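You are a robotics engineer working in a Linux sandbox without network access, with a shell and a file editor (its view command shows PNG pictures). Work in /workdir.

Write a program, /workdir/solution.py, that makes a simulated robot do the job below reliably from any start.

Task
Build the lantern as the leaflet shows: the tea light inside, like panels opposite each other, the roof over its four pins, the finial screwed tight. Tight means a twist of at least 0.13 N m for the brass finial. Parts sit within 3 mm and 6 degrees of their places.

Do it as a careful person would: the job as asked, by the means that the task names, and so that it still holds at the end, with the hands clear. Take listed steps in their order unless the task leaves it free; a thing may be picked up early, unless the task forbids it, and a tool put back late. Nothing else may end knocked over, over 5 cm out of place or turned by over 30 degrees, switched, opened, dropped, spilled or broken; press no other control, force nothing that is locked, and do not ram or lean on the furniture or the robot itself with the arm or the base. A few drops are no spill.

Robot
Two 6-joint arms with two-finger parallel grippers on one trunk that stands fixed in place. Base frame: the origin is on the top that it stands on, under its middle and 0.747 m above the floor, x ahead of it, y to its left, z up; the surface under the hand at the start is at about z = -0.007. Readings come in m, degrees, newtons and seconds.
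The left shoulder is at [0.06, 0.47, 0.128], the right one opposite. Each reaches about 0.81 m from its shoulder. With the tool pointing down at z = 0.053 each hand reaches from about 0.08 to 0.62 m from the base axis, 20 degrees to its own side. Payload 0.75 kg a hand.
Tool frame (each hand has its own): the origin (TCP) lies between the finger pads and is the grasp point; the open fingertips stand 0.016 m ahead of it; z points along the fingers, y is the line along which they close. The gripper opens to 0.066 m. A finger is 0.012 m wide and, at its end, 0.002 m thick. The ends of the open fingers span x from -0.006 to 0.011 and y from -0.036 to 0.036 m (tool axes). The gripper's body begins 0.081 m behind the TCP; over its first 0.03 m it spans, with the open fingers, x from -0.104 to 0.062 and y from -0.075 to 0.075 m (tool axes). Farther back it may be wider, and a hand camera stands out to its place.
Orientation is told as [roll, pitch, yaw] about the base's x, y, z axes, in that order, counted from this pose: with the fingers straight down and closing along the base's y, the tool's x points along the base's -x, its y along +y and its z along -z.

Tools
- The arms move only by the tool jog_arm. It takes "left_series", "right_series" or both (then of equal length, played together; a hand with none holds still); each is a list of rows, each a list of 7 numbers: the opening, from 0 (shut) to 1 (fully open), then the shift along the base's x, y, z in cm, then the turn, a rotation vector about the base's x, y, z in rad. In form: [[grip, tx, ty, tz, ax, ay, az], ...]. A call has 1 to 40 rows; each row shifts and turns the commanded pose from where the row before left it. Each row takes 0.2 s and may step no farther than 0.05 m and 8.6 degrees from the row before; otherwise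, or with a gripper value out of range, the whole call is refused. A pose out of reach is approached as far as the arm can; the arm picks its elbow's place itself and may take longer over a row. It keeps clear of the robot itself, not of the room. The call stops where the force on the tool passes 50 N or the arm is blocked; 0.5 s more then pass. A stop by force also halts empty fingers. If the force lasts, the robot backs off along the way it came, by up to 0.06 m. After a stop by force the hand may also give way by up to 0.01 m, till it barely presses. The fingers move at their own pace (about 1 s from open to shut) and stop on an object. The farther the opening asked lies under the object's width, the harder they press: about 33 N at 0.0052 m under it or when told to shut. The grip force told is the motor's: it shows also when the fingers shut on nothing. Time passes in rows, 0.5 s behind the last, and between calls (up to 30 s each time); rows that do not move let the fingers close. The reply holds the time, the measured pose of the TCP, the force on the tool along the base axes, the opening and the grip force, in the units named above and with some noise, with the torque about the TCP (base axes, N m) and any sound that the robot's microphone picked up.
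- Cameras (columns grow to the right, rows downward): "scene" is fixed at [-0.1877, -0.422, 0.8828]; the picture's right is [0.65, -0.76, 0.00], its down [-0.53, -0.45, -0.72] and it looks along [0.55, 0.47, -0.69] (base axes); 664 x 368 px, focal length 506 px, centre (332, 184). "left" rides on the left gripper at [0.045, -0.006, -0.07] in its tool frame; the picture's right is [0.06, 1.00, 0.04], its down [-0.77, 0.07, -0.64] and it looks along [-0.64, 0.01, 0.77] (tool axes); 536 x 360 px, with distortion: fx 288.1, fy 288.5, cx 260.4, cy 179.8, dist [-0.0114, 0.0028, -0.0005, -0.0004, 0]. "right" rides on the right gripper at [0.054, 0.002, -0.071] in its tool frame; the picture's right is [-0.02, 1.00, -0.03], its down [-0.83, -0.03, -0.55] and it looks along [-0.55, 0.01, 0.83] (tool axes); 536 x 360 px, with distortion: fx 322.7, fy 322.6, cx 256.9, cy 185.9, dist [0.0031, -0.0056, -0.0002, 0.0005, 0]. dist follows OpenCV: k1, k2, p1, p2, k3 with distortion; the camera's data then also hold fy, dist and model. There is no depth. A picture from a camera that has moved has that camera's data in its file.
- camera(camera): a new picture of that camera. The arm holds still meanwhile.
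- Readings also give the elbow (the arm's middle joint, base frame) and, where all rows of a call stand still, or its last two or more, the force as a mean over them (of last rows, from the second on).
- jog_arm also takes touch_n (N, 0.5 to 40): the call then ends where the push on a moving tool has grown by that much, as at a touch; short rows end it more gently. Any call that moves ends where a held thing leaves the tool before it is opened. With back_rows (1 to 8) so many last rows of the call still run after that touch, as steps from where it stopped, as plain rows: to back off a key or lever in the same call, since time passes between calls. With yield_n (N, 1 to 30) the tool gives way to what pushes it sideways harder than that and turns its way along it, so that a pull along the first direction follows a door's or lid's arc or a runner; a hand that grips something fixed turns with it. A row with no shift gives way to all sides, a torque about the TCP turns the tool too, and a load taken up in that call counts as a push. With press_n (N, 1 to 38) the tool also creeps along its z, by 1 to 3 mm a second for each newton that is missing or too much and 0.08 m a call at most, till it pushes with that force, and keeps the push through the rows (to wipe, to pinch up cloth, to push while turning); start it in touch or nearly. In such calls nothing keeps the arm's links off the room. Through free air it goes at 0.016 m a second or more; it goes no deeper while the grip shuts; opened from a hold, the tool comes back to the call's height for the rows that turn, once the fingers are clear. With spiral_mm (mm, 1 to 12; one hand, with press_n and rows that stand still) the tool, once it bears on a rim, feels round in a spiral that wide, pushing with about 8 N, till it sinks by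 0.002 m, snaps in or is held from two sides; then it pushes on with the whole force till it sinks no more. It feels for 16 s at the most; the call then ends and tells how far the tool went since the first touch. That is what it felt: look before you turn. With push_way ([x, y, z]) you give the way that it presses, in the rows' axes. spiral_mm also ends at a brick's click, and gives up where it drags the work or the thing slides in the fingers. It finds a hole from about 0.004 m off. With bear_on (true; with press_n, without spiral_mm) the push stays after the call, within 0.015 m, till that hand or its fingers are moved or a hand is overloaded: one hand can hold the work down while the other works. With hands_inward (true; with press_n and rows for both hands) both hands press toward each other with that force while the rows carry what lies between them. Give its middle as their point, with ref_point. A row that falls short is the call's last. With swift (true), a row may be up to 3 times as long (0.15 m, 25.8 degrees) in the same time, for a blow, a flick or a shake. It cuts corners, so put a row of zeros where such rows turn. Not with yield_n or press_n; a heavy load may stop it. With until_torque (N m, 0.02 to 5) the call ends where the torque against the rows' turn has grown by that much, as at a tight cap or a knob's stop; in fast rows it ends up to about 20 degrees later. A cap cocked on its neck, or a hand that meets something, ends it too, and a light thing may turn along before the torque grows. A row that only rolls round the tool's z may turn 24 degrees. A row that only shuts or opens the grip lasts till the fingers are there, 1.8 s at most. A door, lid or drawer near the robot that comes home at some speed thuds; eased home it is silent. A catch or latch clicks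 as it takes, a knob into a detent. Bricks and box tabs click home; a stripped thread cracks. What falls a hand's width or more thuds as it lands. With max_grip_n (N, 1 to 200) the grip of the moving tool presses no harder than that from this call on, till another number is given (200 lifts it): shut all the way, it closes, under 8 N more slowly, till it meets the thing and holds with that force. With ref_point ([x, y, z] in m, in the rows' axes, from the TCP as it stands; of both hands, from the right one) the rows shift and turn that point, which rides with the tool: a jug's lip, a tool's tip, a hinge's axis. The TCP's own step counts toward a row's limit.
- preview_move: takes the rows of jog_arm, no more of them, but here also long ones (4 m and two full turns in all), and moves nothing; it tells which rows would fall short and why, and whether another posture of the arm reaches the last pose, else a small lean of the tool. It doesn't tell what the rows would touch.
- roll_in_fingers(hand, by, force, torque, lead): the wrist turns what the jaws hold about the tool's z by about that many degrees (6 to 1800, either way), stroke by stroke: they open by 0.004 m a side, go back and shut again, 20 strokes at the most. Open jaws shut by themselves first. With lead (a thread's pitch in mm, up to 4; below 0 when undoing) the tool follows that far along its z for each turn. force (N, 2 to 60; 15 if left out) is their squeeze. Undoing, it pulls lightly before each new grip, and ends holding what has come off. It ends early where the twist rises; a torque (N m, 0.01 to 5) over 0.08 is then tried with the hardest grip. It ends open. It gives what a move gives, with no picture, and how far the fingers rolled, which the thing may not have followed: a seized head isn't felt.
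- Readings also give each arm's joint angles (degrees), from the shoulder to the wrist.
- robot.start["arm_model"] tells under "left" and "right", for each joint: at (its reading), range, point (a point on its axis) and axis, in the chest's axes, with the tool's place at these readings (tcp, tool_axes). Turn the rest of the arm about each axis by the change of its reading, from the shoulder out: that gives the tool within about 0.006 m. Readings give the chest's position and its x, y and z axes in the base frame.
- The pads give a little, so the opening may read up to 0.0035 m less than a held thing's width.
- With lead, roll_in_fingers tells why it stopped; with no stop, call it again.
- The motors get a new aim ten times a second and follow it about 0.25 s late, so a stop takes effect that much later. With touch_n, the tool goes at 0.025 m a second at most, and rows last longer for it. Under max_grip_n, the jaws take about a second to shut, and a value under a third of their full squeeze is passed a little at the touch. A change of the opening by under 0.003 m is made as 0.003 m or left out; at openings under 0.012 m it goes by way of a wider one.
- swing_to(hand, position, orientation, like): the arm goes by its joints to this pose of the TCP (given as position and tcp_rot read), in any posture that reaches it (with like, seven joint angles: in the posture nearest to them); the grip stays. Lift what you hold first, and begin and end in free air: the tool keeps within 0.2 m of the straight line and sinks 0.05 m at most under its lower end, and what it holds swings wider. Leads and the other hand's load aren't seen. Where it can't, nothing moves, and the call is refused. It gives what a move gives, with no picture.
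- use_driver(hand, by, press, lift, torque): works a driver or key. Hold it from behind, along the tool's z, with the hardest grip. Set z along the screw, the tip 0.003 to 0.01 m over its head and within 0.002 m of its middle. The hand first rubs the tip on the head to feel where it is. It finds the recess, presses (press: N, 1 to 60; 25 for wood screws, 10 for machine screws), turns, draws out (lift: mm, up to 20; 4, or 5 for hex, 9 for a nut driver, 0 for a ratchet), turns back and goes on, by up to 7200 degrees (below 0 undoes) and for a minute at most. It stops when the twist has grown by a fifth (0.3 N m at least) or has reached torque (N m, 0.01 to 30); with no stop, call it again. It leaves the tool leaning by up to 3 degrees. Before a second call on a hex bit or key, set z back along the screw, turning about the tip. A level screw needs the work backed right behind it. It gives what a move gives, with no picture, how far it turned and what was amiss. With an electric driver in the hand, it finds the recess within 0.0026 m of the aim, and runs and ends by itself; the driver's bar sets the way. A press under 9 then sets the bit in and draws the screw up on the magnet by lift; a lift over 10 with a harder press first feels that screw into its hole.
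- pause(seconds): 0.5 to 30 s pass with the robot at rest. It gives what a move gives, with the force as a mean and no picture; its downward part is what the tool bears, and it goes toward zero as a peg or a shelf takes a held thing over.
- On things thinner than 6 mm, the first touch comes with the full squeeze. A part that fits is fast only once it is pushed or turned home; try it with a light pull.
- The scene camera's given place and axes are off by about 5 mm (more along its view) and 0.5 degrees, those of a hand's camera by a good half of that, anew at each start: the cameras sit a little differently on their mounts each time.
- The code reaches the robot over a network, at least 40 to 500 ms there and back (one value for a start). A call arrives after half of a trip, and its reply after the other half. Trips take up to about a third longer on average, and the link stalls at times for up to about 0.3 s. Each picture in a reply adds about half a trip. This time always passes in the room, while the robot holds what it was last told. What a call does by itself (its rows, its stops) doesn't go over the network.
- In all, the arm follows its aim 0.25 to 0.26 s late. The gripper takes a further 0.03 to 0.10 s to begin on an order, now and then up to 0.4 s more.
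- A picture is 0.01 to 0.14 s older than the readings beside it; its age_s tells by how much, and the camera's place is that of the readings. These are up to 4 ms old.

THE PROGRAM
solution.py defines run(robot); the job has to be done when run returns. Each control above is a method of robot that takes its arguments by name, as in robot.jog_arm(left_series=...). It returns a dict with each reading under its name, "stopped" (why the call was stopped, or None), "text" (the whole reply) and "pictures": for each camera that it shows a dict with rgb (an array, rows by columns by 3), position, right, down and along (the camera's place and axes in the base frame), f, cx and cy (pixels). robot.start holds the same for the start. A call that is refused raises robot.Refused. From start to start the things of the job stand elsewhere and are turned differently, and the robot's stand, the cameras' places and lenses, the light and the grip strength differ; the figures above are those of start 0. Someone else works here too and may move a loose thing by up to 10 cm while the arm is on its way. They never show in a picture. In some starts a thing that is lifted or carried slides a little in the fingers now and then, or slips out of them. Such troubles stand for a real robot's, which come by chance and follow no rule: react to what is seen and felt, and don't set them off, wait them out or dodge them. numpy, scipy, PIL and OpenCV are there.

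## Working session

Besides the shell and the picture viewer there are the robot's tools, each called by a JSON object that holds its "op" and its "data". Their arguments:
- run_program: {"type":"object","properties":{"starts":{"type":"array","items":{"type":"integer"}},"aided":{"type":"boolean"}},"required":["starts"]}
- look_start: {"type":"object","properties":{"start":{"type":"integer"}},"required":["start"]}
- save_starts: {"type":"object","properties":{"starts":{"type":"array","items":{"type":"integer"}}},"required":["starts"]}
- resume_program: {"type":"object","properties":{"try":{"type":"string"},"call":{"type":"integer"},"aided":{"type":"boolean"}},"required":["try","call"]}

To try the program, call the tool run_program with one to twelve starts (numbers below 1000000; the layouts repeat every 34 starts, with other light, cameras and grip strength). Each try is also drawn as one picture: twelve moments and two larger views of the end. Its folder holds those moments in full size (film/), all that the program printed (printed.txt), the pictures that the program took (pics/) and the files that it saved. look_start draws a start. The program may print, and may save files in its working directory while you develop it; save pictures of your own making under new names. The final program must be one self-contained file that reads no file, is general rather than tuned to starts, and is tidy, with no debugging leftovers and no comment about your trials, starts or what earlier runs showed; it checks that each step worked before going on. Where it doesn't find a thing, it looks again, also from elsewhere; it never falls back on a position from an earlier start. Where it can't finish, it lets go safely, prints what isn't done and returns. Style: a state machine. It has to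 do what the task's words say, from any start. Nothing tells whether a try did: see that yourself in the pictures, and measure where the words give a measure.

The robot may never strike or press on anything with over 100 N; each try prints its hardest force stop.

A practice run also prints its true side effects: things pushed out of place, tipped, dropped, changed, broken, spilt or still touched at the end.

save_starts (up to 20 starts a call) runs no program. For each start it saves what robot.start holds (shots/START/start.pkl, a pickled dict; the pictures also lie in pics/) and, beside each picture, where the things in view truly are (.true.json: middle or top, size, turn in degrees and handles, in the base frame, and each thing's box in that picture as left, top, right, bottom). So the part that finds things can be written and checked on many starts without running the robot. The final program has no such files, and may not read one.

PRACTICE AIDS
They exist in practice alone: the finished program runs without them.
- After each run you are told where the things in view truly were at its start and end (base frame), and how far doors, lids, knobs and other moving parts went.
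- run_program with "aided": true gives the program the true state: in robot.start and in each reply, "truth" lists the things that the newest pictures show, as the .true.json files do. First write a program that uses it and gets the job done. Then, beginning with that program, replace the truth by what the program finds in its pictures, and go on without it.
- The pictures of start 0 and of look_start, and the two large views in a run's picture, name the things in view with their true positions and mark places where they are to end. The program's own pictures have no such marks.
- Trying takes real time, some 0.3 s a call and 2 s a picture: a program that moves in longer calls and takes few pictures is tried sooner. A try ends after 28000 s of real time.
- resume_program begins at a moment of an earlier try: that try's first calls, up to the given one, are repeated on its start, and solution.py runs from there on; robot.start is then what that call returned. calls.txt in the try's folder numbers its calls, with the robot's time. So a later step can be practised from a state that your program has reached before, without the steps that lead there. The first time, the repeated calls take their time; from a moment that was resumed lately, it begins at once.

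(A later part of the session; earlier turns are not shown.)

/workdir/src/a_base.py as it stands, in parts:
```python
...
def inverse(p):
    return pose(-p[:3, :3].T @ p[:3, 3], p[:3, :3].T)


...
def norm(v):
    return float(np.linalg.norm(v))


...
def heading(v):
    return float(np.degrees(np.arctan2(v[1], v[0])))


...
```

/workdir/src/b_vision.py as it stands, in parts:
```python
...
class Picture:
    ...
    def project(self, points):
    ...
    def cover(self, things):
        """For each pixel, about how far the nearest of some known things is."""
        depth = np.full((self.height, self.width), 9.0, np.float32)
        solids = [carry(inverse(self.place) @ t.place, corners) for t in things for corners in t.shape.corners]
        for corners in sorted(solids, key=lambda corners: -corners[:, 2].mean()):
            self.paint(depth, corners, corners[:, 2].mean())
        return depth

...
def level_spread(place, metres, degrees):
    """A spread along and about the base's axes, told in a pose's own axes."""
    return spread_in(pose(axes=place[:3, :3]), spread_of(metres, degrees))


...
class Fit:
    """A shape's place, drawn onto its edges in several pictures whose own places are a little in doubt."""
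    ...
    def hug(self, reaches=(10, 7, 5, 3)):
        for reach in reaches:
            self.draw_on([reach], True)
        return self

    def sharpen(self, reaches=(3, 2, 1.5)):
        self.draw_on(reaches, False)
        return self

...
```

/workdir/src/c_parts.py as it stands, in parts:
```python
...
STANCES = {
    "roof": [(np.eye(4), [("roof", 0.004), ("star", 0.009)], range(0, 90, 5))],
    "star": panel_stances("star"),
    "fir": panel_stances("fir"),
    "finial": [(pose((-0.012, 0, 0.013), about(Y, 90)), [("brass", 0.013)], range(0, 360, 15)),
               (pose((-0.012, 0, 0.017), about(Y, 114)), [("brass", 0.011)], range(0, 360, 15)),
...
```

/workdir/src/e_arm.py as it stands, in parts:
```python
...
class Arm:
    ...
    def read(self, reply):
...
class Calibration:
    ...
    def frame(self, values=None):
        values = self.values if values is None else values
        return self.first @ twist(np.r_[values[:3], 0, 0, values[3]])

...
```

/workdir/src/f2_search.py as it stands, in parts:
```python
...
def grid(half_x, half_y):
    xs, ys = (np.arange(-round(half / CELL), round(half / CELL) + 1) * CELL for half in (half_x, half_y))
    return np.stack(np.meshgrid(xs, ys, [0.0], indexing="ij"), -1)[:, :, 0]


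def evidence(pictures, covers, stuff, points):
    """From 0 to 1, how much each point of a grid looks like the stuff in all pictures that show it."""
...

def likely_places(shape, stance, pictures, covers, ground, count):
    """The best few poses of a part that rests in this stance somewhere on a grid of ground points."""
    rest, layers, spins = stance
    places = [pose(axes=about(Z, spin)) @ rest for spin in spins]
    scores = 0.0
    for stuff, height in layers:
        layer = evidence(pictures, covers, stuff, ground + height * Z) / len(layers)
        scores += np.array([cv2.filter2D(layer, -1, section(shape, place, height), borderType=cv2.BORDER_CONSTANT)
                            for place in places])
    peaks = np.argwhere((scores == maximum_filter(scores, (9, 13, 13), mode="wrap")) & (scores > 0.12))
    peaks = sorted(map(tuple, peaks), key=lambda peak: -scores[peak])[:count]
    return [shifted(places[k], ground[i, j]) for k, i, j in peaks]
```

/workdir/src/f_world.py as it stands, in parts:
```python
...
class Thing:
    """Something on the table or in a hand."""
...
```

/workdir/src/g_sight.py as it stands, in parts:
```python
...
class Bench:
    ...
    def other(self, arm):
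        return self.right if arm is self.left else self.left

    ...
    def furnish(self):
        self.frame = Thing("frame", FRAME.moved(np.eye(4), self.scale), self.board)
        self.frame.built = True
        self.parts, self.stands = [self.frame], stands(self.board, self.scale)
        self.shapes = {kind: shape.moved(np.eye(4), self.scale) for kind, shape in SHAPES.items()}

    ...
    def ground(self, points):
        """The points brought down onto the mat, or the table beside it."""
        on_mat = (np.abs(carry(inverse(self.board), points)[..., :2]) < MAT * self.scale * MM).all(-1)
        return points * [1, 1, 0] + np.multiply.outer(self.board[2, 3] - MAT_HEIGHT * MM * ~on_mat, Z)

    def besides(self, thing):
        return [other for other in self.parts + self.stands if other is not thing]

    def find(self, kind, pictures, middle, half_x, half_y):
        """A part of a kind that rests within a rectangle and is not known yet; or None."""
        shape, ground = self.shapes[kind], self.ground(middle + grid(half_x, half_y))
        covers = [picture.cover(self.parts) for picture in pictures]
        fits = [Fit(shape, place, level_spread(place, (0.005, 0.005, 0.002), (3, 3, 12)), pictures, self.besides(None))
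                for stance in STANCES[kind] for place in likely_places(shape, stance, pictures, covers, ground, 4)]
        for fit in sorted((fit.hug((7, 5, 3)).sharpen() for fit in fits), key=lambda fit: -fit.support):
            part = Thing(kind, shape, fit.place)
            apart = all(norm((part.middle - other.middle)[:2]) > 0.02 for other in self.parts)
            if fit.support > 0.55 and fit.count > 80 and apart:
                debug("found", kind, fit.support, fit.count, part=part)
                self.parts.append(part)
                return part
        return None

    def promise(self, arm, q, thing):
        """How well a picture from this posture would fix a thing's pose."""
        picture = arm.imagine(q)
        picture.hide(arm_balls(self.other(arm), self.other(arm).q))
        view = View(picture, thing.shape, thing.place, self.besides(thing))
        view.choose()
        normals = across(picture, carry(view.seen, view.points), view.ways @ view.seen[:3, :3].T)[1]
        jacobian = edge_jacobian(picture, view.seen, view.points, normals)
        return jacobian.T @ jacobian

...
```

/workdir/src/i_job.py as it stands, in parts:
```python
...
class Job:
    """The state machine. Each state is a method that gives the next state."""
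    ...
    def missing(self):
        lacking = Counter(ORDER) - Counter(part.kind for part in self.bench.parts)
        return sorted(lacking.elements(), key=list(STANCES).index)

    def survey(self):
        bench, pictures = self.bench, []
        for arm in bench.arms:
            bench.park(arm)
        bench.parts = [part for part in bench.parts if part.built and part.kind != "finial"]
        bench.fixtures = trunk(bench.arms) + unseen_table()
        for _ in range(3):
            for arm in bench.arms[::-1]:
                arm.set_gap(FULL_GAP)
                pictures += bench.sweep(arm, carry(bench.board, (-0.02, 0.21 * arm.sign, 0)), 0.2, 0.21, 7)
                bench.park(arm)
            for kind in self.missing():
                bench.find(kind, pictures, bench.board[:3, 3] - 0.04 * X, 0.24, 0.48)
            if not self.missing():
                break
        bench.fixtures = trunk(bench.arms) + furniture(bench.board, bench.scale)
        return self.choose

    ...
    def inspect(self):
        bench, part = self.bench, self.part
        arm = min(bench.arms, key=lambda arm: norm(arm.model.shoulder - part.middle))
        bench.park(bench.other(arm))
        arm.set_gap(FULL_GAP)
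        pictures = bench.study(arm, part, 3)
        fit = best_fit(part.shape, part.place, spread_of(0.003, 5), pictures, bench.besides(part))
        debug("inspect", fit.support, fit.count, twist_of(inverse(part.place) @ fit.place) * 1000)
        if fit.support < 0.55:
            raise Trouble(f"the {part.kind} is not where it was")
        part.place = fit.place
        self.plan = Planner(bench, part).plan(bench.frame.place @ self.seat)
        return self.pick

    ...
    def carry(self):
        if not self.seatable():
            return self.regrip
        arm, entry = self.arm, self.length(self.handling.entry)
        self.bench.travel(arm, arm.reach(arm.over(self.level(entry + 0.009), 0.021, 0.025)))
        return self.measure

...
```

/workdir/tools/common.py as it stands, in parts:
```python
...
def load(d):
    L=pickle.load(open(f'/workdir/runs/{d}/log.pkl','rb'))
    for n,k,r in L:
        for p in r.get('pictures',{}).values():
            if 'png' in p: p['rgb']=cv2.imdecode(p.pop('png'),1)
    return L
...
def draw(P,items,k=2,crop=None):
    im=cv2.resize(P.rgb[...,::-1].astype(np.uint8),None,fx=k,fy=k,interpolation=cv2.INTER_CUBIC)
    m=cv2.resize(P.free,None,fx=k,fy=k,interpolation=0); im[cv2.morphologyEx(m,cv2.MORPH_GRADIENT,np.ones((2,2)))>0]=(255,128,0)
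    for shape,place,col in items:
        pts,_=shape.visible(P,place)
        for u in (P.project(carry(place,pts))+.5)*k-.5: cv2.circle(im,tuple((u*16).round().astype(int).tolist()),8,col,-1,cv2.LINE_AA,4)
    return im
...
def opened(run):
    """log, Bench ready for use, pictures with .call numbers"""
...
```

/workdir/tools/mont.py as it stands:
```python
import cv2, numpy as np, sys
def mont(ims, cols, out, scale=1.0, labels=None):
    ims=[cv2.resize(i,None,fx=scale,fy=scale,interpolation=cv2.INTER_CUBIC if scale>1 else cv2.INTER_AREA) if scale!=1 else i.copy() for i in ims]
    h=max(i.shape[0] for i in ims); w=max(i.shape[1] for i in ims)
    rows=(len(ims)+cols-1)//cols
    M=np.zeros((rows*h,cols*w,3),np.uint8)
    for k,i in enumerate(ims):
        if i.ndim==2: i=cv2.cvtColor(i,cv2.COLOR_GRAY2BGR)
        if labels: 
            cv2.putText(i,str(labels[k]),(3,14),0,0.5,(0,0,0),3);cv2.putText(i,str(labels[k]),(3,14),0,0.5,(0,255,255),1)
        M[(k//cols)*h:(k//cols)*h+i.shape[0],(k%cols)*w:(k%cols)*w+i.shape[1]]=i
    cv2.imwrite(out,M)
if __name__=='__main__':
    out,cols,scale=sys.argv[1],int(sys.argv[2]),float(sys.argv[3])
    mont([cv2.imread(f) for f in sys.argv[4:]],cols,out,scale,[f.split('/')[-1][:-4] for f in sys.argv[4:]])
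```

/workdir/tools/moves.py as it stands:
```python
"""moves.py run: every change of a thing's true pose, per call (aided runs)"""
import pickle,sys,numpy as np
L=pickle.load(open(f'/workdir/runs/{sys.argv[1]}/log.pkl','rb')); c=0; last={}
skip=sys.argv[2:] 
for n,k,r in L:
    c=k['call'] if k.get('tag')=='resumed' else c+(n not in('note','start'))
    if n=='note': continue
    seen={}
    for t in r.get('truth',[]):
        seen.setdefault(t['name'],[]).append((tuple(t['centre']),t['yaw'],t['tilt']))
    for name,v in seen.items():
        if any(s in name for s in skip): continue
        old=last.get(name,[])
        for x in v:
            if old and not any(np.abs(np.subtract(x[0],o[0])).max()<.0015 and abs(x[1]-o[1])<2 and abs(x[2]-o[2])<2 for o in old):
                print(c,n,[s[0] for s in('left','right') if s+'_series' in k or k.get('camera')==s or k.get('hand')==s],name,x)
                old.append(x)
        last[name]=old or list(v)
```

```bash
cd /workdir && for s in 205 211 213 217; do echo == $s; python3 tools/moves.py 038_start$s 2>&1 | grep -i finial | head -4; grep -n "found finial" runs/038_start$s/debug.txt | cut -c1-200; done; cat tools/common.py
```

```text
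== 205
141 jog_arm ['r'] brass finial ((0.269, 0.069, 0.017), -65.0, 90)
142 jog_arm ['r'] brass finial ((0.271, 0.066, 0.017), -65.0, 90)
432 jog_arm ['l'] brass finial ((0.307, 0.123, 0.015), -129.0, 110)
433 camera ['l'] brass finial ((0.308, 0.127, 0.015), -139.0, 114)
9:found finial 0.80 2179
281:found finial 0.76 1068
== 211
459 jog_arm ['r'] brass finial ((0.189, -0.122, 0.007), 100.0, 95)
460 jog_arm ['r'] brass finial ((0.186, -0.121, 0.039), 97.0, 95)
461 jog_arm ['r'] brass finial ((0.342, -0.017, 0.21), -166.0, 6)
469 jog_arm ['r'] brass finial ((0.341, -0.021, 0.179), -167.0, 2)
8:found finial 0.63 538
275:found finial 0.84 1011
== 213
98 jog_arm ['r'] brass finial ((0.245, -0.126, 0.016), -62.0, 90)
99 camera ['r'] brass finial ((0.245, -0.126, 0.016), -60.0, 90)
100 jog_arm ['r'] brass finial ((0.246, -0.128, 0.016), -60.0, 90)
168 jog_arm ['r'] brass finial ((0.244, -0.129, 0.016), -60.0, 90)
8:found finial 0.74 934
21:found finial 0.56 767
282:found finial 0.59 299
289:found finial 0.70 1227
== 217
476 jog_arm ['l'] brass finial ((0.181, -0.025, 0.004), 164.0, 90)
477 jog_arm ['l'] brass finial ((0.179, -0.025, 0.039), 43.0, 90)
478 jog_arm ['l'] brass finial ((0.344, 0.063, 0.198), 74.0, 0)
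487 jog_arm ['l'] brass finial ((0.342, 0.062, 0.171), 74.0, 1)
8:found finial 0.64 662
289:found finial 0.89 717
import sys,pickle,glob,json,time
sys.path.insert(0,'/workdir/tools')
from mont import mont
for _f in sorted(glob.glob('/workdir/src/*.py')): exec(compile(open(_f).read(),_f,'exec'))
np.set_printoptions(precision=2,suppress=True,linewidth=170)
def load(d):
    L=pickle.load(open(f'/workdir/runs/{d}/log.pkl','rb'))
    for n,k,r in L:
        for p in r.get('pictures',{}).values():
            if 'png' in p: p['rgb']=cv2.imdecode(p.pop('png'),1)
    return L
def truth(L):
    T={}
    for n,k,r in L:
        for t in r.get('truth',[]): T.setdefault(t['name'],t)
    return T
def draw(P,items,k=2,crop=None):
    im=cv2.resize(P.rgb[...,::-1].astype(np.uint8),None,fx=k,fy=k,interpolation=cv2.INTER_CUBIC)
    m=cv2.resize(P.free,None,fx=k,fy=k,interpolation=0); im[cv2.morphologyEx(m,cv2.MORPH_GRADIENT,np.ones((2,2)))>0]=(255,128,0)
    for shape,place,col in items:
        pts,_=shape.visible(P,place)
        for u in (P.project(carry(place,pts))+.5)*k-.5: cv2.circle(im,tuple((u*16).round().astype(int).tolist()),8,col,-1,cv2.LINE_AA,4)
    return im
import inspect
from scipy.spatial import cKDTree
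def refine_shape(fn,R,fixed=(),iters=4,par=None,reaches=(3,2,1.5)):
    """R: dicts with Ps, place, spread, scale, others"""
    par=par or {k:v.default for k,v in inspect.signature(fn).parameters.items() if isinstance(v.default,float)}
    names=[k for k in par if k not in fixed]; n=len(names)
    for it in range(iters):
        S=fn(**par); tree=cKDTree(S.edges[:,:3])
        D=np.array([(fn(**{**par,k:par[k]+1e-7}).edges[:,:3]-S.edges[:,:3])/1e-7 for k in names])
        H=np.eye(n)*1.0;g=np.zeros(n);sup=[]
        for a in R:
            f=Fit(S.moved(np.eye(4),a['scale']),a['place'],a['spread'],a['Ps'],a.get('others',())).sharpen(reaches)
            V=[v for v in f.views if v.count]; a['place']=f.place; a['fit']=f; sup.append(f.support)
            m=n+6+6*len(V); A=np.zeros((m,m)); b=np.zeros(m); A[n:n+6,n:n+6]=f.prior
            for j,v in enumerate(V):
                Jp=edge_jacobian(v.picture,v.seen,v.points,v.normals); J=np.zeros((v.count,m)); sl=slice(n+6+6*j,n+12+6*j)
                J[:,:n]=(D[:,tree.query(v.points/a['scale'])[1]]*Jp[None,:,:3]).sum(2).T; J[:,n:n+6]=Jp; J[:,sl]=Jp
                w=v.trust/(1+(v.miss/(.32*reaches[-1]))**2)/.5/max(1,v.count/150)
                A+=J.T@(J*w[:,None]); b[:n]+=(J.T@(w*v.miss))[:n]; A[sl,sl]+=np.linalg.inv(spread_in(v.seen,v.picture.doubt))
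            H+=A[:n,:n]-A[:n,n:]@np.linalg.solve(A[n:,n:],A[n:,:n]); g+=b[:n]
        for k,d in zip(names,np.linalg.solve(H,g)): par[k]+=1.3*d
    print('sup',np.round(sup,2),', '.join(f'{k}={v:.2f}' for k,v in par.items()))
    return par
def aims(L,side):
    """(index, aim joints after each row, q after call)"""
    S=L[0][2]; K=Kinematics(S,side); C=read_pose(S,side); out=[]
    for i,(n,k,r) in enumerate(L):
        if n=='jog_arm' and side+'_series' in k:
            A=[]
            for row in k[side+'_series']:
                C=stepped(C,np.array(row[1:4])/100,row[4:]); A.append(K.solve(C))
            q=K.polish(read_joints(r,side),read_pose(r,side))
            out.append((i,A,q,r))
    return out
def plot(series,out,h=150,w=1800):
    ims=[]
    for name,ys in series:
        ys=np.atleast_2d(ys); im=np.full((h,w,3),255,np.uint8); lo,hi=np.nanmin(ys),np.nanmax(ys)
        for y,c in zip(ys,[(0,0,220),(0,150,0),(220,0,0),(0,0,0),(200,0,200),(0,160,200)]):
            p=np.c_[np.linspace(5,w-5,len(y)),(hi-y)/(hi-lo+1e-12)*(h-10)+5].astype(np.int32)
            cv2.polylines(im,[p],False,c,1,cv2.LINE_AA)
            for u in p: cv2.circle(im,tuple(u.tolist()),1,c,-1)
        cv2.putText(im,f'{name} {lo:.2f}..{hi:.2f}',(3,12),0,.45,(0,0,0)); im[-1]=0; ims.append(im)
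    cv2.imwrite(out,np.vstack(ims))
class FakeRobot:
    def __init__(s,L): s.start=L[0][2]
def replay(L):
    """Bench with all hand pictures of a log (q, gap, arm, index, truth attached)"""
    B=Bench(FakeRobot(L)); out=[]
    for i,(n,k,r) in enumerate(L):
        if 'left_position' in r:
            for a in B.arms: a.read(r)
        if n=='note' and k['tag']=='calib':
            for a,e,m in zip(B.arms,k['errors'],k['mounts']): a.errors,a.mount=np.r_[e,np.zeros(len(ERROR_SPREAD)-len(e))],m
            B.board,B.scale=k['board'],k['scale']; B.calib_index=i
        if n=='camera' and k['camera']!='scene':
            a=getattr(B,k['camera']); P=Picture(r['pictures'][a.side]); P.q,P.gap,P.arm,P.index,P.truth=a.q,a.gap,a,i,r.get('truth',[]); P.qs=[b.q for b in B.arms];P.gaps=[b.gap for b in B.arms]; out.append(P)
    for P in out: P.place=P.arm.camera_at(P.q); mask_fingers(P,P.arm.mount,P.gap)
    return B,out
RUNS13=[f'013_start{k}' for k in (2,5,8,11,13,19,22,25,29,31)]
def sections(d):
    """Bench and a list of (note, pictures)"""
    L=load(d); B,Ps=replay(L); notes=[(i,k) for i,(n,k,r) in enumerate(L) if n=='note']+[(len(L),None)]
    B.T=truth(L); B.offset=B.board[:3,3]-np.r_[B.T['lantern frame']['centre'][:2],B.T['lantern frame']['foot_top_z'][0]] if B.T else 0
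    return B,[(k,[P for P in Ps if i<P.index<j]) for (i,k),(j,_) in zip(notes,notes[1:])]
def crop(im,P,point,r,k):
    u=P.project(carry(inverse(P.place),point)); return cv2.getRectSubPix(im,(int(2*r*k),int(2*r*k)),tuple(((u+.5)*k-.5).tolist()))

def recalibrate(B,Ps):
    C=Calibration(B.arms,B.board); C.values[4]=B.scale-1
    for a in B.arms: C.values[C.columns(a)]=a.errors
    for P in Ps:
        if P.index<B.calib_index:
            P.place,P.doubt=inverse(C.expected(P.arm,P.q)),spread_of(.015,4); f=Fit(FRAME,np.eye(4),FIXED,[P]).hug((5,3)).sharpen(); P.maps={}
            if f.support>.55 and f.count>300: C.add(f.views[0])
    r=C.solve(3); B.board,B.scale=C.frame(),1+C.values[4]
    for P in Ps: P.place,P.doubt=P.arm.camera_at(P.q),spread_of(.0005,.12)
    return r
def debug(*a,**k): pass
def opened(run):
    """log, Bench ready for use, pictures with .call numbers"""
    L=load(run); B,Ps=replay(L); num={}; c=0
    for i,x in enumerate(L):
        c=x[1]['call'] if x[1].get('tag')=='resumed' else c+(x[0] not in('note','start')); num[i]=c
    B.frame=Thing("frame",FRAME.moved(np.eye(4),B.scale),B.board); B.parts=[B.frame]
    B.shapes={k:s.moved(np.eye(4),B.scale) for k,s in SHAPES.items()}
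    for P in Ps:
        P.call=num[P.index]; o=B.other(P.arm); j=B.arms.index(o); o.gap=P.gaps[j]; P.hide(arm_balls(o,P.qs[j]))
    return L,B,Ps
def restore(run,call=10**9):
    """Job as it was at the last state that began at or before a call; arms read up to that call"""
    L,B,Ps=opened(run); c=0; J=Job.__new__(Job); J.bench=B; J.setbacks=Counter()
    for n,k,r in L:
        c=k['call'] if k.get('tag')=='resumed' else c+(n not in('note','start'))
        if c>call: break
        if 'snap' in k: S=k['snap']
        if 'left_position' in r: now=r
    B.furnish(); B.frame.place=S['parts'][0][1]
    for k,p,b in S['parts'][1:]:
        B.parts.append(Thing(k,B.shapes[k],p)); B.parts[-1].built=b
    B.fixtures=trunk(B.arms)+furniture(B.board,B.scale)
    J.part=None if S['part'] is None else B.parts[S['part']]; J.seat=S['seat']
    J.plan=S['plan'] and Plan(*S['plan'])._replace(arm=getattr(B,S['plan'][1]))
    for a,d in zip(B.arms,S['arms']):
        a.__dict__.update(d); a.load=J.part if d['load'] else None; a.read(now)
    return J,B,Ps
```

```bash
cd /workdir && cat > /tmp/f1.py <<'E'
exec(open('/workdir/tools/common.py').read())
import os
for d in sorted(glob.glob('/workdir/runs/03[358]_*')):
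    L=pickle.load(open(d+'/log.pkl','rb')); T=None; out=[]
    for i,(n,k,r) in enumerate(L):
        for t in r.get('truth',[]):
            if t['name']=='brass finial': T=t
        if 'snap' in k: S=k['snap']
        line=k.get('line','')
        if line.startswith('found finial'): out.append('F'+line[13:])
        if line.startswith('inspect') and S['parts'][S['part']][0]=='finial':
            p=S['parts'][S['part']][1]; m=carry(p,[0,0,.0174*S['scale']])
            out.append('I%s d%.0f tilt %.0f/%d'%(line[8:17],1000*norm((m-T['centre'])[:2]),np.degrees(np.arccos(p[2,2])),T['tilt']))
    print(os.path.basename(d),int(d.split('start')[-1])%34,' | '.join(out))
E
python3 /tmp/f1.py
```

```text
033_start14 14 F0.81 811 | I0.83 343  d4 tilt 90/90
033_start15 15 F0.57 687 | I0.37 357  d9 tilt 4/90 | F0.64 809 | I0.87 364  d4 tilt 114/90
033_start16 16 F0.79 958 | I0.90 405  d1 tilt 90/90
033_start17 17 F0.86 1057 | I0.84 371  d3 tilt 91/90
033_start18 18 F0.80 820 | F0.85 891 | I0.80 392  d6 tilt 90/90
033_start20 20 F0.74 1007 | I0.85 446  d3 tilt 89/90 | I0.76 376  d10 tilt 90/114
033_start21 21 F0.78 1047 | I0.80 410  d2 tilt 88/90 | I0.81 376  d4 tilt 90/90
033_start23 23 F0.73 765 | I0.79 381  d2 tilt 89/90
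033_start24 24 F0.82 1169 | I0.79 375  d2 tilt 89/90 | I0.18 417  d15 tilt 90/90 | F0.90 501 | I0.81 420  d5 tilt 90/90
033_start26 26 F0.85 1020 | I0.81 431  d3 tilt 89/90
033_start27 27 F0.85 811 | I0.82 377  d5 tilt 86/90 | I0.83 391  d6 tilt 90/90
033_start46 12 F0.89 761 | I0.80 451  d4 tilt 92/90
035_start130 28 F0.86 831 | I0.84 431  d1 tilt 89/90
035_start132 30 F0.79 1093 | I0.76 434  d5 tilt 88/90
035_start134 32 F0.83 988 | F0.61 147 | I0.22 422  d473 tilt 83/90 | F0.76 906 | I0.79 474  d2 tilt 89/90 | I0.78 408  d9 tilt 90/90
035_start135 33 F0.81 1177 | I0.89 344  d2 tilt 89/90
035_start139 3 F0.85 789 | I0.73 387  d9 tilt 89/90
035_start142 6 F0.87 669 | I0.85 370  d9 tilt 90/90
035_start147 11 F0.82 602 | F0.88 757 | I0.84 420  d9 tilt 88/90
035_start149 13 F0.69 725 | I0.47 453  d5 tilt 121/90 | F0.66 559 | I0.83 430  d5 tilt 89/90
035_start155 19 F0.77 917 | I0.80 426  d3 tilt 89/90
035_start161 25 F0.84 779 | I0.76 444  d7 tilt 89/90
035_start165 29 F0.84 937 | I0.82 476  d4 tilt 89/90 | I0.75 413  d3 tilt 90/90
038_start204 0 F0.82 1324 | I0.73 430  d8 tilt 89/90 | F0.80 1073 | I0.77 417  d5 tilt 114/113 | I0.87 367  d8 tilt 90/90
038_start205 1 F0.80 2179 | I0.02 401  d70 tilt 90/114 | F0.76 1068 | I0.75 419  d0 tilt 113/114
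038_start206 2 F0.89 831 | I0.96 332  d5 tilt 89/90
038_start208 4 F0.83 656 | I0.91 361  d4 tilt 87/90
038_start209 5 F0.74 1020 | F0.66 835 | I0.75 415  d2 tilt 93/90
038_start211 7 F0.63 538 | I0.46 357  d12 tilt 5/90 | F0.84 1011 | I0.84 418  d4 tilt 89/90
038_start213 9 F0.74 934 | F0.56 767 | I0.46 352  d12 tilt 3/90 | F0.59 299 | I0.41 348  d399 tilt 1/90 | F0.70 1227 | I0.84 365  d3 tilt 93/90
038_start214 10 F0.82 1020 | I0.86 383  d5 tilt 89/90
038_start217 13 F0.64 662 | I0.41 369  d11 tilt 12/90 | F0.89 717 | I0.82 411  d4 tilt 90/90
038_start226 22 F0.84 824 | I0.88 400  d10 tilt 111/114
038_start235 31 F0.86 1327 | I0.90 414  d1 tilt 91/90
```

```bash
cd /workdir && cat > /tmp/f2.py <<'E'
exec(open('/workdir/tools/common.py').read())
def states(run):
    L,B,Ps=opened(run); N=[(i,k['snap']) for i,(n,k,r) in enumerate(L) if 'snap' in k]+[(len(L),None)]
    for (i,S),(j,S2) in zip(N,N[1:]):
        B.furnish(); B.frame.place=S['parts'][0][1] if S['parts'] else B.board
        yield S,S2,B,[P for P in Ps if i<P.index<j]
def fill(B,S,skip=None):
    for k,p,b in S['parts'][1:]:
        if k!=skip: B.parts.append(Thing(k,B.shapes[k],p)); B.parts[-1].built=b
if __name__=='__main__':
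  for run in sys.argv[1:]:
    for S,S2,B,Ps in states(run):
        if S['state']=='survey':
            fill(B,S2,'finial'); T=[t for P in Ps for t in P.truth if t['name']=='brass finial'][-1]
            print(run,len(Ps),T['centre'],T['yaw'],T['tilt'],'views',sum(any(t['name']=='brass finial' for t in P.truth) for P in Ps))
            shape=B.shapes['finial']; ground=B.ground(B.board[:3,3]-.04*X+grid(.24,.48)); covers=[P.cover(B.parts) for P in Ps]
            for si,stance in enumerate(STANCES['finial']):
                o=[]
                for place in likely_places(shape,stance,Ps,covers,ground,4):
                    f=Fit(shape,place,level_spread(place,(.005,.005,.002),(3,3,12)),Ps,B.besides(None)).hug((7,5,3)).sharpen()
                    o.append('d%.0f h%.0f>%.0f s%.2f/%d'%(1000*norm((carry(f.place,[0,0,.0174])-T['centre'])[:2]),heading(place[:3,2]),heading(f.place[:3,2]),f.support,f.count))
                print('  ',si,' | '.join(o))
E
python3 /tmp/f2.py 038_start211 038_start213 038_start217 033_start15 035_start134 035_start149
```

```text
038_start211 14 [0.187, -0.123, 0.007] 95.0 90 views 14
   0 d382 h-90>-89 s0.41/475 | d368 h60>69 s0.47/416 | d372 h180>178 s0.40/392 | d451 h-15>-27 s0.39/322
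   1 d371 h90>83 s0.43/380 | d384 h-45>-48 s0.44/442 | d371 h165>162 s0.51/373 | d452 h-45>-44 s0.38/276
   2 d376 h0>-41 s0.39/389 | d448 h0>18 s0.29/263 | d360 h0>-45 s0.21/159 | d12 h0>-138 s0.60/536
038_start211 14 [0.187, -0.123, 0.007] 95.0 90 views 14
   0 d19 h-45>-58 s0.51/954 | d3 h90>94 s0.83/1014 | d12 h-135>-157 s0.39/973 | d449 h-45>-66 s0.28/532
   1 d6 h90>83 s0.56/1009 | d18 h-45>-66 s0.43/932 | d13 h-135>-141 s0.41/1061 | d450 h-45>-50 s0.27/493
   2 d381 h0>2 s0.33/191 | d427 h0>-61 s0.27/445 | d12 h0>-88 s0.52/889 | d364 h0>40 s0.32/350
038_start213 15 [0.245, -0.126, 0.016] -137.0 90 views 15
   0 d398 h-150>-149 s0.45/425 | d397 h-30>-39 s0.37/490 | d388 h75>75 s0.55/348 | d1 h-150>-151 s0.75/939
   1 d399 h-150>-148 s0.42/452 | d2 h-150>-152 s0.66/947 | d398 h-15>-44 s0.50/457 | d14 h75>65 s0.53/902
   2 d395 h0>-56 s0.43/356 | d390 h0>97 s0.50/196 | d9 h0>-135 s0.59/793 | d414 h0>-163 s0.59/362
038_start213 14 [0.246, -0.128, 0.016] -60.0 90 views 14
   0 d404 h-30>-33 s0.33/260 | d398 h-165>-165 s0.47/180 | d394 h75>91 s0.58/201 | d394 h150>143 s0.40/480
   1 d403 h-30>-40 s0.52/230 | d399 h-165>-158 s0.42/194 | d387 h105>102 s0.38/219 | d398 h120>116 s0.43/442
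   2 d400 h0>-150 s0.49/193 | d396 h0>2 s0.41/459 | d380 h0>-138 s0.30/196 | d9 h0>97 s0.55/735
038_start213 14 [0.244, -0.129, 0.016] -60.0 90 views 14
   0 d403 h-30>-37 s0.47/399 | d393 h90>97 s0.47/332 | d399 h-165>-170 s0.52/250 | d393 h-150>-156 s0.46/219
   1 d401 h-30>-38 s0.52/347 | d391 h105>115 s0.51/339 | d399 h-150>-148 s0.48/290 | d392 h-165>-168 s0.38/261
   2 d399 h0>-56 s0.56/303 | d396 h0>-75 s0.47/228 | d398 h0>-126 s0.50/457 | d6 h0>-80 s0.45/875
038_start213 14 [0.244, -0.129, 0.016] -60.0 90 views 14
   0 d399 h-165>-166 s0.47/240 | d401 h-30>-42 s0.47/330 | d392 h75>73 s0.64/283 | d2 h-150>-151 s0.72/1225
   1 d2 h-150>-152 s0.62/1222 | d10 h90>83 s0.54/1264 | d10 h-15>5 s0.47/1389 | d398 h-150>-146 s0.45/345
   2 d396 h0>21 s0.32/432 | d403 h0>-38 s0.61/208 | d5 h0>-164 s0.43/1119 | d397 h0>-46 s0.60/262
038_start217 16 [0.181, -0.025, 0.004] 142.0 90 views 16
   0 d426 h165>170 s0.46/289 | d3 h150>142 s0.86/974 | d15 h-105>-112 s0.50/840 | d430 h30>23 s0.38/337
   1 d3 h150>132 s0.59/968 | d14 h0>18 s0.47/892 | d13 h-75>-103 s0.49/893 | d425 h165>173 s0.41/308
   2 d399 h0>-13 s0.64/231 | d428 h0>-52 s0.44/286 | d12 h0>-65 s0.60/815 | d503 h0>28 s0.12/213
038_start217 14 [0.181, -0.025, 0.004] 142.0 90 views 14
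   0 d3 h135>141 s0.90/712 | d11 h-90>-94 s0.47/688 | d13 h15>23 s0.50/720 | d393 h-165>-159 s0.49/281
   1 d2 h150>134 s0.57/777 | d12 h-90>-105 s0.47/671 | d15 h15>34 s0.49/732 | d398 h-165>-173 s0.43/317
   2 d389 h0>-45 s0.33/356 | d418 h0>83 s0.40/293 | d12 h0>-160 s0.57/653 | d421 h0>-14 s0.39/313
033_start15 14 [0.242, -0.109, 0.017] -87.0 90 views 14
   0 d11 h45>59 s0.39/786 | d12 h135>131 s0.39/750 | d4 h-90>-88 s0.77/760 | d429 h-135>-99 s0.35/585
   1 d3 h-90>-89 s0.53/758 | d14 h45>37 s0.42/786 | d12 h135>124 s0.42/792 | d431 h-15>-19 s0.29/668
   2 d425 h0>-34 s0.40/489 | d8 h0>-138 s0.56/693 | d535 h0>162 s0.20/196 | d448 h0>106 s0.39/480
033_start15 14 [0.24, -0.109, 0.017] -177.0 90 views 14
   0 d427 h-45>-47 s0.44/341 | d426 h-135>-121 s0.30/348 | d422 h135>139 s0.39/283 | d10 h135>125 s0.39/863
   1 d4 h-90>-83 s0.64/809 | d18 h90>87 s0.52/796 | d427 h-30>-31 s0.39/287 | d415 h105>83 s0.35/284
   2 d422 h0>-54 s0.42/259 | d9 h0>-92 s0.54/740 | d566 h0>-162 s0.05/213 | d165 h0>93 s0.30/289
035_start134 14 [0.202, -0.048, 0.018] 27.0 90 views 14
   0 d3 h-90>-99 s0.43/1058 | d3 h30>28 s0.82/999 | d12 h150>138 s0.41/1053 | d477 h-45>-41 s0.29/453
   1 d7 h-90>-95 s0.42/936 | d4 h30>31 s0.65/1044 | d11 h135>140 s0.44/1025 | d486 h-30>-21 s0.32/386
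   2 d426 h0>106 s0.57/359 | d457 h0>87 s0.43/353 | d486 h0>17 s0.26/348 | d5 h0>-115 s0.53/950
035_start134 14 [0.203, -0.05, 0.018] -62.0 90 views 14
   0 d8 h-105>-106 s0.47/1379 | d3 h15>27 s0.80/1428 | d8 h150>135 s0.44/1442 | d482 h-15>-44 s0.52/224
   1 d5 h15>33 s0.56/1410 | d6 h-75>-92 s0.38/1222 | d10 h135>122 s0.44/1357 | d481 h-15>-28 s0.52/195
   2 d454 h0>71 s0.38/246 | d463 h0>63 s0.25/244 | d8 h0>-149 s0.50/1204 | d380 h0>120 s0.19/223
035_start134 14 [0.201, -0.051, 0.018] -62.0 90 views 14
   0 d2 h30>28 s0.74/916 | d6 h-90>-98 s0.43/880 | d10 h150>139 s0.41/879 | d463 h150>148 s0.32/355
   1 d4 h30>26 s0.51/976 | d6 h-90>-96 s0.44/865 | d10 h150>143 s0.38/899 | d470 h-60>-49 s0.33/442
   2 d458 h0>-83 s0.48/193 | d461 h0>-80 s0.31/345 | d8 h0>-112 s0.44/799 | d413 h0>55 s0.41/312
035_start149 14 [0.181, -0.025, 0.004] 142.0 90 views 14
   0 d15 h15>35 s0.47/745 | d18 h-90>-80 s0.50/618 | d3 h150>142 s0.80/807 | d417 h75>87 s0.50/253
   1 d4 h150>119 s0.67/727 | d16 h-75>-98 s0.48/591 | d16 h15>33 s0.48/840 | d435 h-75>-78 s0.56/233
   2 d15 h0>-73 s0.70/640 | d414 h0>7 s0.44/282 | d503 h0>-179 s0.18/208 | d414 h0>77 s0.07/214
035_start149 14 [0.181, -0.025, 0.004] 142.0 90 views 14
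   0 d4 h165>149 s0.67/560 | d17 h-75>-75 s0.49/463 | d16 h15>26 s0.47/563 | d199 h-165>-158 s0.28/359
   1 d4 h150>131 s0.56/594 | d20 h-75>-77 s0.39/462 | d198 h-165>-166 s0.31/391 | d253 h-30>-15 s0.40/563
   2 d13 h0>-88 s0.63/484 | d512 h0>-176 s0.10/255 | d251 h0>160 s0.30/471 | d476 h0>150 s0.07/224
```

```bash
cd /workdir && cp /tmp/f2.py tools/states.py && cat > /tmp/f3.py <<'E'
__name__='x'
exec(open('/workdir/tools/states.py').read())
ims=[]
for run in sys.argv[1:]:
    for S,S2,B,Ps in states(run):
        if S['state']=='survey':
            fill(B,S2,'finial')
            shape=B.shapes['finial']; ground=B.ground(B.board[:3,3]-.04*X+grid(.24,.48)); covers=[P.cover(B.parts) for P in Ps]
            e=evidence(Ps,covers,'brass',ground+.013*Z); ims.append(np.dstack([e[::-1,::-1]*255]*3).astype(np.uint8))
            pl=likely_places(shape,STANCES['finial'][0],Ps,covers,ground,6)
            print(run,[(carry(inverse(B.board),p[:3,3])*1000).round()[:2].tolist() for p in pl])
            far=max(pl,key=lambda p:norm(p[:3,3]-B.board[:3,3]))
            P=max(Ps,key=lambda P:-norm(P.project(carry(inverse(P.place),far[:3,3]))-[268,120]))
            ims.append(cv2.resize(draw(P,[(shape,inverse(P.place)@far,(0,0,255))],1),ims[-1].shape[1::-1]))
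            break
cv2.imwrite('/workdir/view/a.png',np.vstack([np.hstack(ims[i:i+2]) for i in range(0,len(ims),2)]))
E
rm -f view/*; python3 /tmp/f3.py 038_start211 038_start213 033_start15 035_start134
python3 - <<'E'
import json,glob,numpy as np
R={}
for s in range(34):
    T={}
    for f in glob.glob(f'/workdir/shots/{s}/pics/*.true.json')+glob.glob(f'/workdir/shots/{s}/*.true.json'):
        d=json.load(open(f)); d=d if isinstance(d,list) else d.get('things',d)
        for t in d: T[t['name'],round(t['centre'][0],2),round(t['centre'][1],2)]=t
    F=[t for t in T.values() if t['name']=='lantern frame']
    if not F: continue
    F=F[0]; a=np.radians((F['yaw']+45)%90-45); M=np.array([[np.cos(a),np.sin(a)],[-np.sin(a),np.cos(a)]])
    for t in T.values():
        if t['name'].split()[-1] in('light','panel','roof','finial'): R.setdefault(t['name'],[]).append(M@(np.array(t['centre'][:2])-F['centre'][:2])*1000)
for k,v in R.items(): print(k,len(v),np.min(v,0).round(),np.max(v,0).round())
E
```

```text
038_start211 [[-36.0, -451.0], [-39.0, -472.0], [-21.0, -465.0], [91.0, -465.0], [114.0, -476.0], [-153.0, -126.0]]
038_start213 [[-114.0, -472.0], [-133.0, -473.0], [-125.0, -490.0], [-108.0, -78.0], [-120.0, -96.0], [-127.0, -78.0]]
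033_start15 [[-133.0, -77.0], [-116.0, -78.0], [-124.0, -59.0], [14.0, -465.0], [-3.0, -462.0], [0.0, -479.0]]
035_start134 [[-103.0, -27.0], [-115.0, -42.0], [-96.0, -43.0], [96.0, -463.0], [116.0, -476.0], [-58.0, -476.0]]
battery tea light 33 [ -96. -319.] [  1. -99.]
fir panel 66 [-75. 156.] [ 98. 318.]
star panel 64 [-79. 159.] [ 84. 310.]
lantern roof 33 [ -66. -333.] [ 131. -214.]
brass finial 33 [-192. -343.] [-65. 112.]
```

View /workdir/view/a.png

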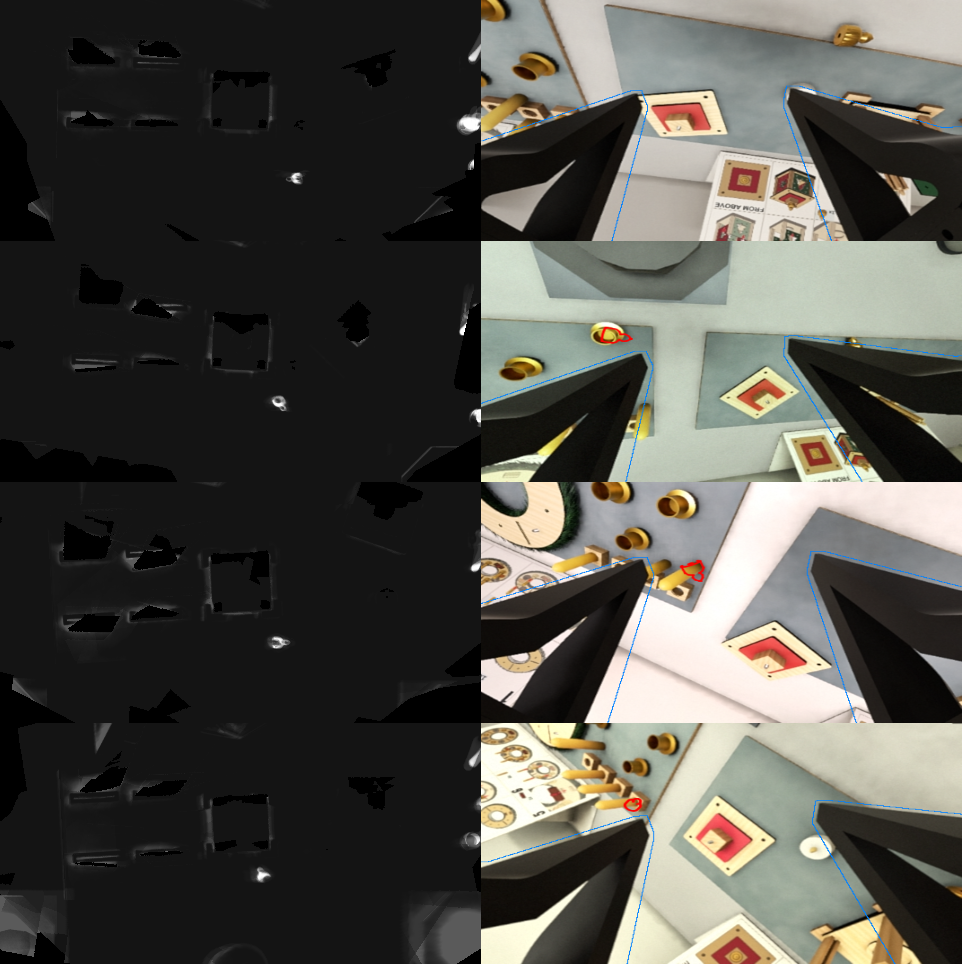

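```bash
cd /workdir && cat tools/ed.py && cp -r src /tmp/src_038 && cp -r src old_src_038 && python3 - <<'E'
import re
p='/workdir/src/g_sight.py'; s=open(p).read()
a=s.index('    def find(self, kind, pictures'); b=s.index('    def promise(')
s=s[:a]+'''    def matches(self, kind, pictures, area, others):
        """Fits of a part that rests somewhere over a grid of points, the best first."""
        shape, ground = self.shapes[kind], self.ground(area)
        covers = [picture.cover([thing for thing in others if thing in self.parts]) for picture in pictures]
        fits = [Fit(shape, place, level_spread(place, (0.005, 0.005, 0.002), (3, 3, 12)), pictures, others)
                for stance in STANCES[kind] for place in likely_places(shape, stance, pictures, covers, ground)]
        return sorted((fit.hug((7, 5, 3)).sharpen() for fit in fits), key=lambda fit: -fit.merit)

    def find(self, kind, pictures):
        """Add a part of a kind that rests on or near the mat and is not known yet."""
        area = carry(self.board, (-0.04, 0.03, 0)) + grid(0.25, 0.45)
        for fit in self.matches(kind, pictures, area, self.besides(None)):
            part = Thing(kind, self.shapes[kind], fit.place)
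            apart = all(norm((part.middle - other.middle)[:2]) > 0.02 for other in self.parts)
            if fit.support > 0.55 and fit.count > 80 and apart:
                debug("found", kind, fit.support, fit.count, part=part)
                self.parts.append(part)
                return

'''+s[b:]
open(p,'w').write(s)
p='/workdir/src/f2_search.py'; s=open(p).read()
s=s.replace("covers, ground, count):","covers, ground, count=8):")
open(p,'w').write(s)
p='/workdir/src/i_job.py'; s=open(p).read()
s=s.replace("bench.find(kind, pictures, bench.board[:3, 3] - 0.04 * X, 0.24, 0.48)","bench.find(kind, pictures)")
s=s.replace('''        debug("inspect", fit.support''','''        if fit.support < 0.7:
            near = bench.matches(part.kind, pictures, part.middle + grid(0.04, 0.04), bench.besides(part))
            fit = max([fit, *near], key=lambda fit: fit.merit)
        debug("inspect", fit.support''')
open(p,'w').write(s)
E
cat > /tmp/f4.py <<'E'
__name__='x'
exec(open('/workdir/tools/states.py').read())
NAME={'tea light':'battery tea light','fir':'fir panel','star':'star panel','roof':'lantern roof','finial':'brass finial'}
out=[]
def debug(tag,*a,part=None,**k):
    if tag=='found': out.append((part,a))
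for run in sys.argv[1:]:
    for S,S2,B,Ps in states(run):
        if S['state']=='survey':
            for k,p,b in S['parts'][1:]:
                if b: B.parts.append(Thing(k,B.shapes[k],p))
            J=Job.__new__(Job); J.bench=B; out.clear(); t=time.time()
            for kind in J.missing(): B.find(kind,Ps)
            o=[]
            for part,a in out:
                T=min((t for P in Ps for t in P.truth if t['name']==NAME[part.kind]),key=lambda t:norm(part.middle-t['centre']))
                o.append('%s%.2f d%.0f%s'%(part.kind[:3],a[1],1000*norm((part.middle-T['centre'])[:2]),' t%.0f/%d'%(np.degrees(np.arccos(part.place[2,2])),T['tilt']) if part.kind=='finial' else ''))
            print(run[:3]+run[9:],'%.0fs'%(time.time()-t),J.missing() or '',' '.join(o),flush=True)
E
R=($(cd runs; ls -d 03[358]_*)); (OMP_NUM_THREADS=1 timeout 570 python3 /tmp/f4.py ${R[@]:0:17} > /tmp/o1 2>&1 &); OMP_NUM_THREADS=1 timeout 570 python3 /tmp/f4.py ${R[@]:17} > /tmp/o2 2>&1; sleep 3; cat /tmp/o1 /tmp/o2
```

```text
def sub(path,a,b):
    path='/workdir/'+path; s=open(path).read(); assert s.count(a)==1,(path,a,s.count(a)); open(path,'w').write(s.replace(a,b))
def span(path,a,b,new):
    """replace from marker a up to (not including) marker b (None = end)"""
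    path='/workdir/'+path; s=open(path).read(); i=s.index(a); j=len(s) if b is None else s.index(b,i+1); open(path,'w').write(s[:i]+new+s[j:])
03314 14s  roo0.95 d7 sta0.92 d7 sta0.89 d6 fir0.86 d7 fir0.81 d6 fin0.80 d8 t90/90 tea0.93 d7
03315 13s  roo0.91 d4 sta0.91 d7 sta0.91 d5 fir0.88 d8 fir0.86 d7 fin0.74 d4 t91/90 tea0.93 d3
03315 3s  fin0.85 d2 t87/90
03316 14s  roo0.89 d0 sta0.88 d2 sta0.88 d2 fir0.84 d3 fir0.84 d2 fin0.80 d2 t90/90 tea0.93 d0
03317 14s  roo0.93 d3 sta0.89 d3 sta0.88 d2 fir0.86 d4 fir0.85 d2 fin0.88 d3 t91/90 tea0.93 d2
03318 13s  roo0.84 d5 sta0.82 d2 sta0.82 d1 fir0.78 d1 fir0.74 d2 fin0.79 d7 t90/90 tea0.73 d5
03318 14s  roo0.84 d5 sta0.77 d2 sta0.76 d1 fir0.75 d0 fir0.70 d2 fin0.84 d7 t90/90 tea0.83 d4
03320 15s  roo0.88 d7 sta0.86 d3 sta0.83 d4 fir0.89 d3 fir0.84 d4 fin0.74 d5 t89/90 tea0.86 d5
03321 14s  roo0.94 d2 sta0.91 d2 sta0.89 d2 fir0.84 d2 fir0.82 d3 fin0.80 d3 t88/90 tea0.89 d2
03323 14s  roo0.86 d1 sta0.80 d4 sta0.79 d4 fir0.82 d3 fir0.71 d5 fin0.76 d1 t87/90 tea0.87 d2
03324 15s  roo0.92 d6 sta0.83 d1 sta0.80 d1 fir0.83 d2 fir0.77 d2 fin0.82 d2 t89/90 tea0.92 d4
03324 3s  fin0.89 d6 t90/90
03326 13s  roo0.95 d6 sta0.83 d4 sta0.80 d3 fir0.74 d3 fir0.72 d5 fin0.86 d2 t89/90 tea0.88 d4
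03327 14s  roo0.91 d8 sta0.95 d10 sta0.89 d8 fir0.90 d9 fir0.86 d9 fin0.85 d7 t86/90 tea0.90 d6
03346 15s  roo0.92 d5 sta0.88 d5 sta0.86 d5 fir0.90 d6 fir0.81 d5 fin0.90 d3 t92/90 tea0.90 d3
035130 16s  roo0.94 d0 sta0.93 d2 sta0.85 d1 fir0.89 d1 fir0.85 d1 fin0.86 d2 t89/90 tea0.95 d1
035132 14s  roo0.91 d8 sta0.86 d10 sta0.85 d10 fir0.83 d12 fir0.78 d12 fin0.78 d8 t88/90 tea0.85 d8
035134 15s  roo0.89 d4 sta0.81 d4 sta0.80 d3 fir0.81 d5 fir0.79 d4 fin0.83 d2 t90/90 tea0.90 d4
035134 16s  roo0.88 d4 sta0.88 d4 sta0.87 d3 fir0.79 d4 fir0.79 d5 fin0.77 d2 t90/90 tea0.83 d3
035134 3s  fin0.74 d2 t89/90
035135 15s  roo0.91 d4 sta0.88 d6 sta0.86 d5 fir0.79 d5 fir0.77 d6 fin0.81 d4 t89/90 tea0.91 d4
035139 14s  roo0.89 d6 sta0.93 d5 sta0.89 d5 fir0.90 d5 fir0.84 d5 fin0.84 d6 t89/90 tea0.91 d6
035142 13s  roo0.89 d7 sta0.90 d9 sta0.82 d9 fir0.86 d9 fir0.75 d9 fin0.86 d10 t90/90 tea0.89 d8
035147 14s  roo0.88 d10 sta0.82 d13 sta0.84 d15 fir0.76 d13 fir0.76 d15 fin0.81 d10 t88/90 tea0.94 d10
035147 15s  roo0.90 d10 sta0.86 d14 sta0.85 d13 fir0.77 d14 fir0.76 d15 fin0.88 d11 t88/90 tea0.93 d11
035149 14s  roo0.90 d5 sta0.86 d8 sta0.81 d10 fir0.88 d7 fir0.83 d9 fin0.68 d6 t120/90 tea0.93 d4
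035149 3s  fin0.67 d7 t89/90
035155 15s  roo0.90 d2 sta0.86 d3 sta0.85 d3 fir0.82 d3 fir0.76 d3 fin0.78 d4 t90/90 tea0.88 d2
035161 14s  roo0.90 d4 sta0.95 d1 sta0.94 d1 fir0.88 d2 fir0.84 d2 fin0.83 d3 t89/90 tea0.93 d3
035165 15s  roo0.90 d5 sta0.91 d5 sta0.91 d5 fir0.89 d5 fir0.82 d5 fin0.83 d3 t90/90 tea0.87 d5
038204 13s  roo0.90 d3 sta0.88 d6 sta0.81 d5 fir0.81 d5 fir0.71 d5 fin0.82 d5 t89/90 tea0.91 d3
038204 3s  fin0.81 d6 t114/113
038205 22s  roo0.91 d2 sta0.82 d0 sta0.81 d1 fir0.80 d1 fir0.76 d2 fin0.80 d2 t90/90 tea0.87 d2
038205 3s  fin0.77 d2 t113/114
038206 15s  roo0.91 d4 sta0.93 d3 sta0.87 d3 fir0.92 d3 fir0.83 d3 fin0.89 d5 t89/90 tea0.95 d3
038208 13s  roo0.89 d4 sta0.89 d3 sta0.87 d3 fir0.84 d3 fir0.73 d4 fin0.84 d6 t87/90 tea0.88 d4
038209 14s  roo0.92 d1 sta0.81 d3 sta0.72 d2 fir0.76 d3 fir0.72 d5 fin0.74 d5 t91/90 tea0.91 d2
038209 15s  roo0.90 d1 sta0.87 d4 sta0.76 d2 fir0.82 d5 fir0.75 d3 fin0.68 d4 t92/90 tea0.89 d2
038211 14s  roo0.89 d4 sta0.81 d7 sta0.79 d10 fir0.79 d10 fir0.72 d9 fin0.81 d5 t87/90 tea0.93 d4
038211 3s  fin0.84 d5 t89/90
038213 14s  roo0.91 d2 sta0.88 d2 sta0.86 d2 fir0.90 d2 fir0.88 d2 fin0.75 d4 t91/90 tea0.88 d2
038213 14s  roo0.92 d2 sta0.90 d2 sta0.84 d2 fir0.85 d2 fir0.84 d2 fin0.71 d4 t94/90 tea0.90 d1
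038213 3s  fin0.79 d5 t90/90
038213 3s  fin0.72 d4 t93/90
038214 15s  roo0.85 d5 sta0.87 d5 sta0.82 d5 fir0.75 d5 fir0.74 d5 fin0.78 d7 t89/90 tea0.86 d5
038217 15s  roo0.91 d6 sta0.91 d9 sta0.79 d8 fir0.85 d8 fir0.81 d7 fin0.86 d6 t91/90 tea0.93 d4
038217 3s  fin0.90 d6 t90/90
038226 15s  roo0.92 d10 sta0.94 d11 sta0.89 d11 fir0.89 d11 fir0.77 d13 fin0.85 d8 t111/114 tea0.91 d10
038235 14s  roo0.90 d5 sta0.93 d3 sta0.95 d4 fir0.91 d3 fir0.86 d3 fin0.86 d4 t91/90 tea0.96 d3
```

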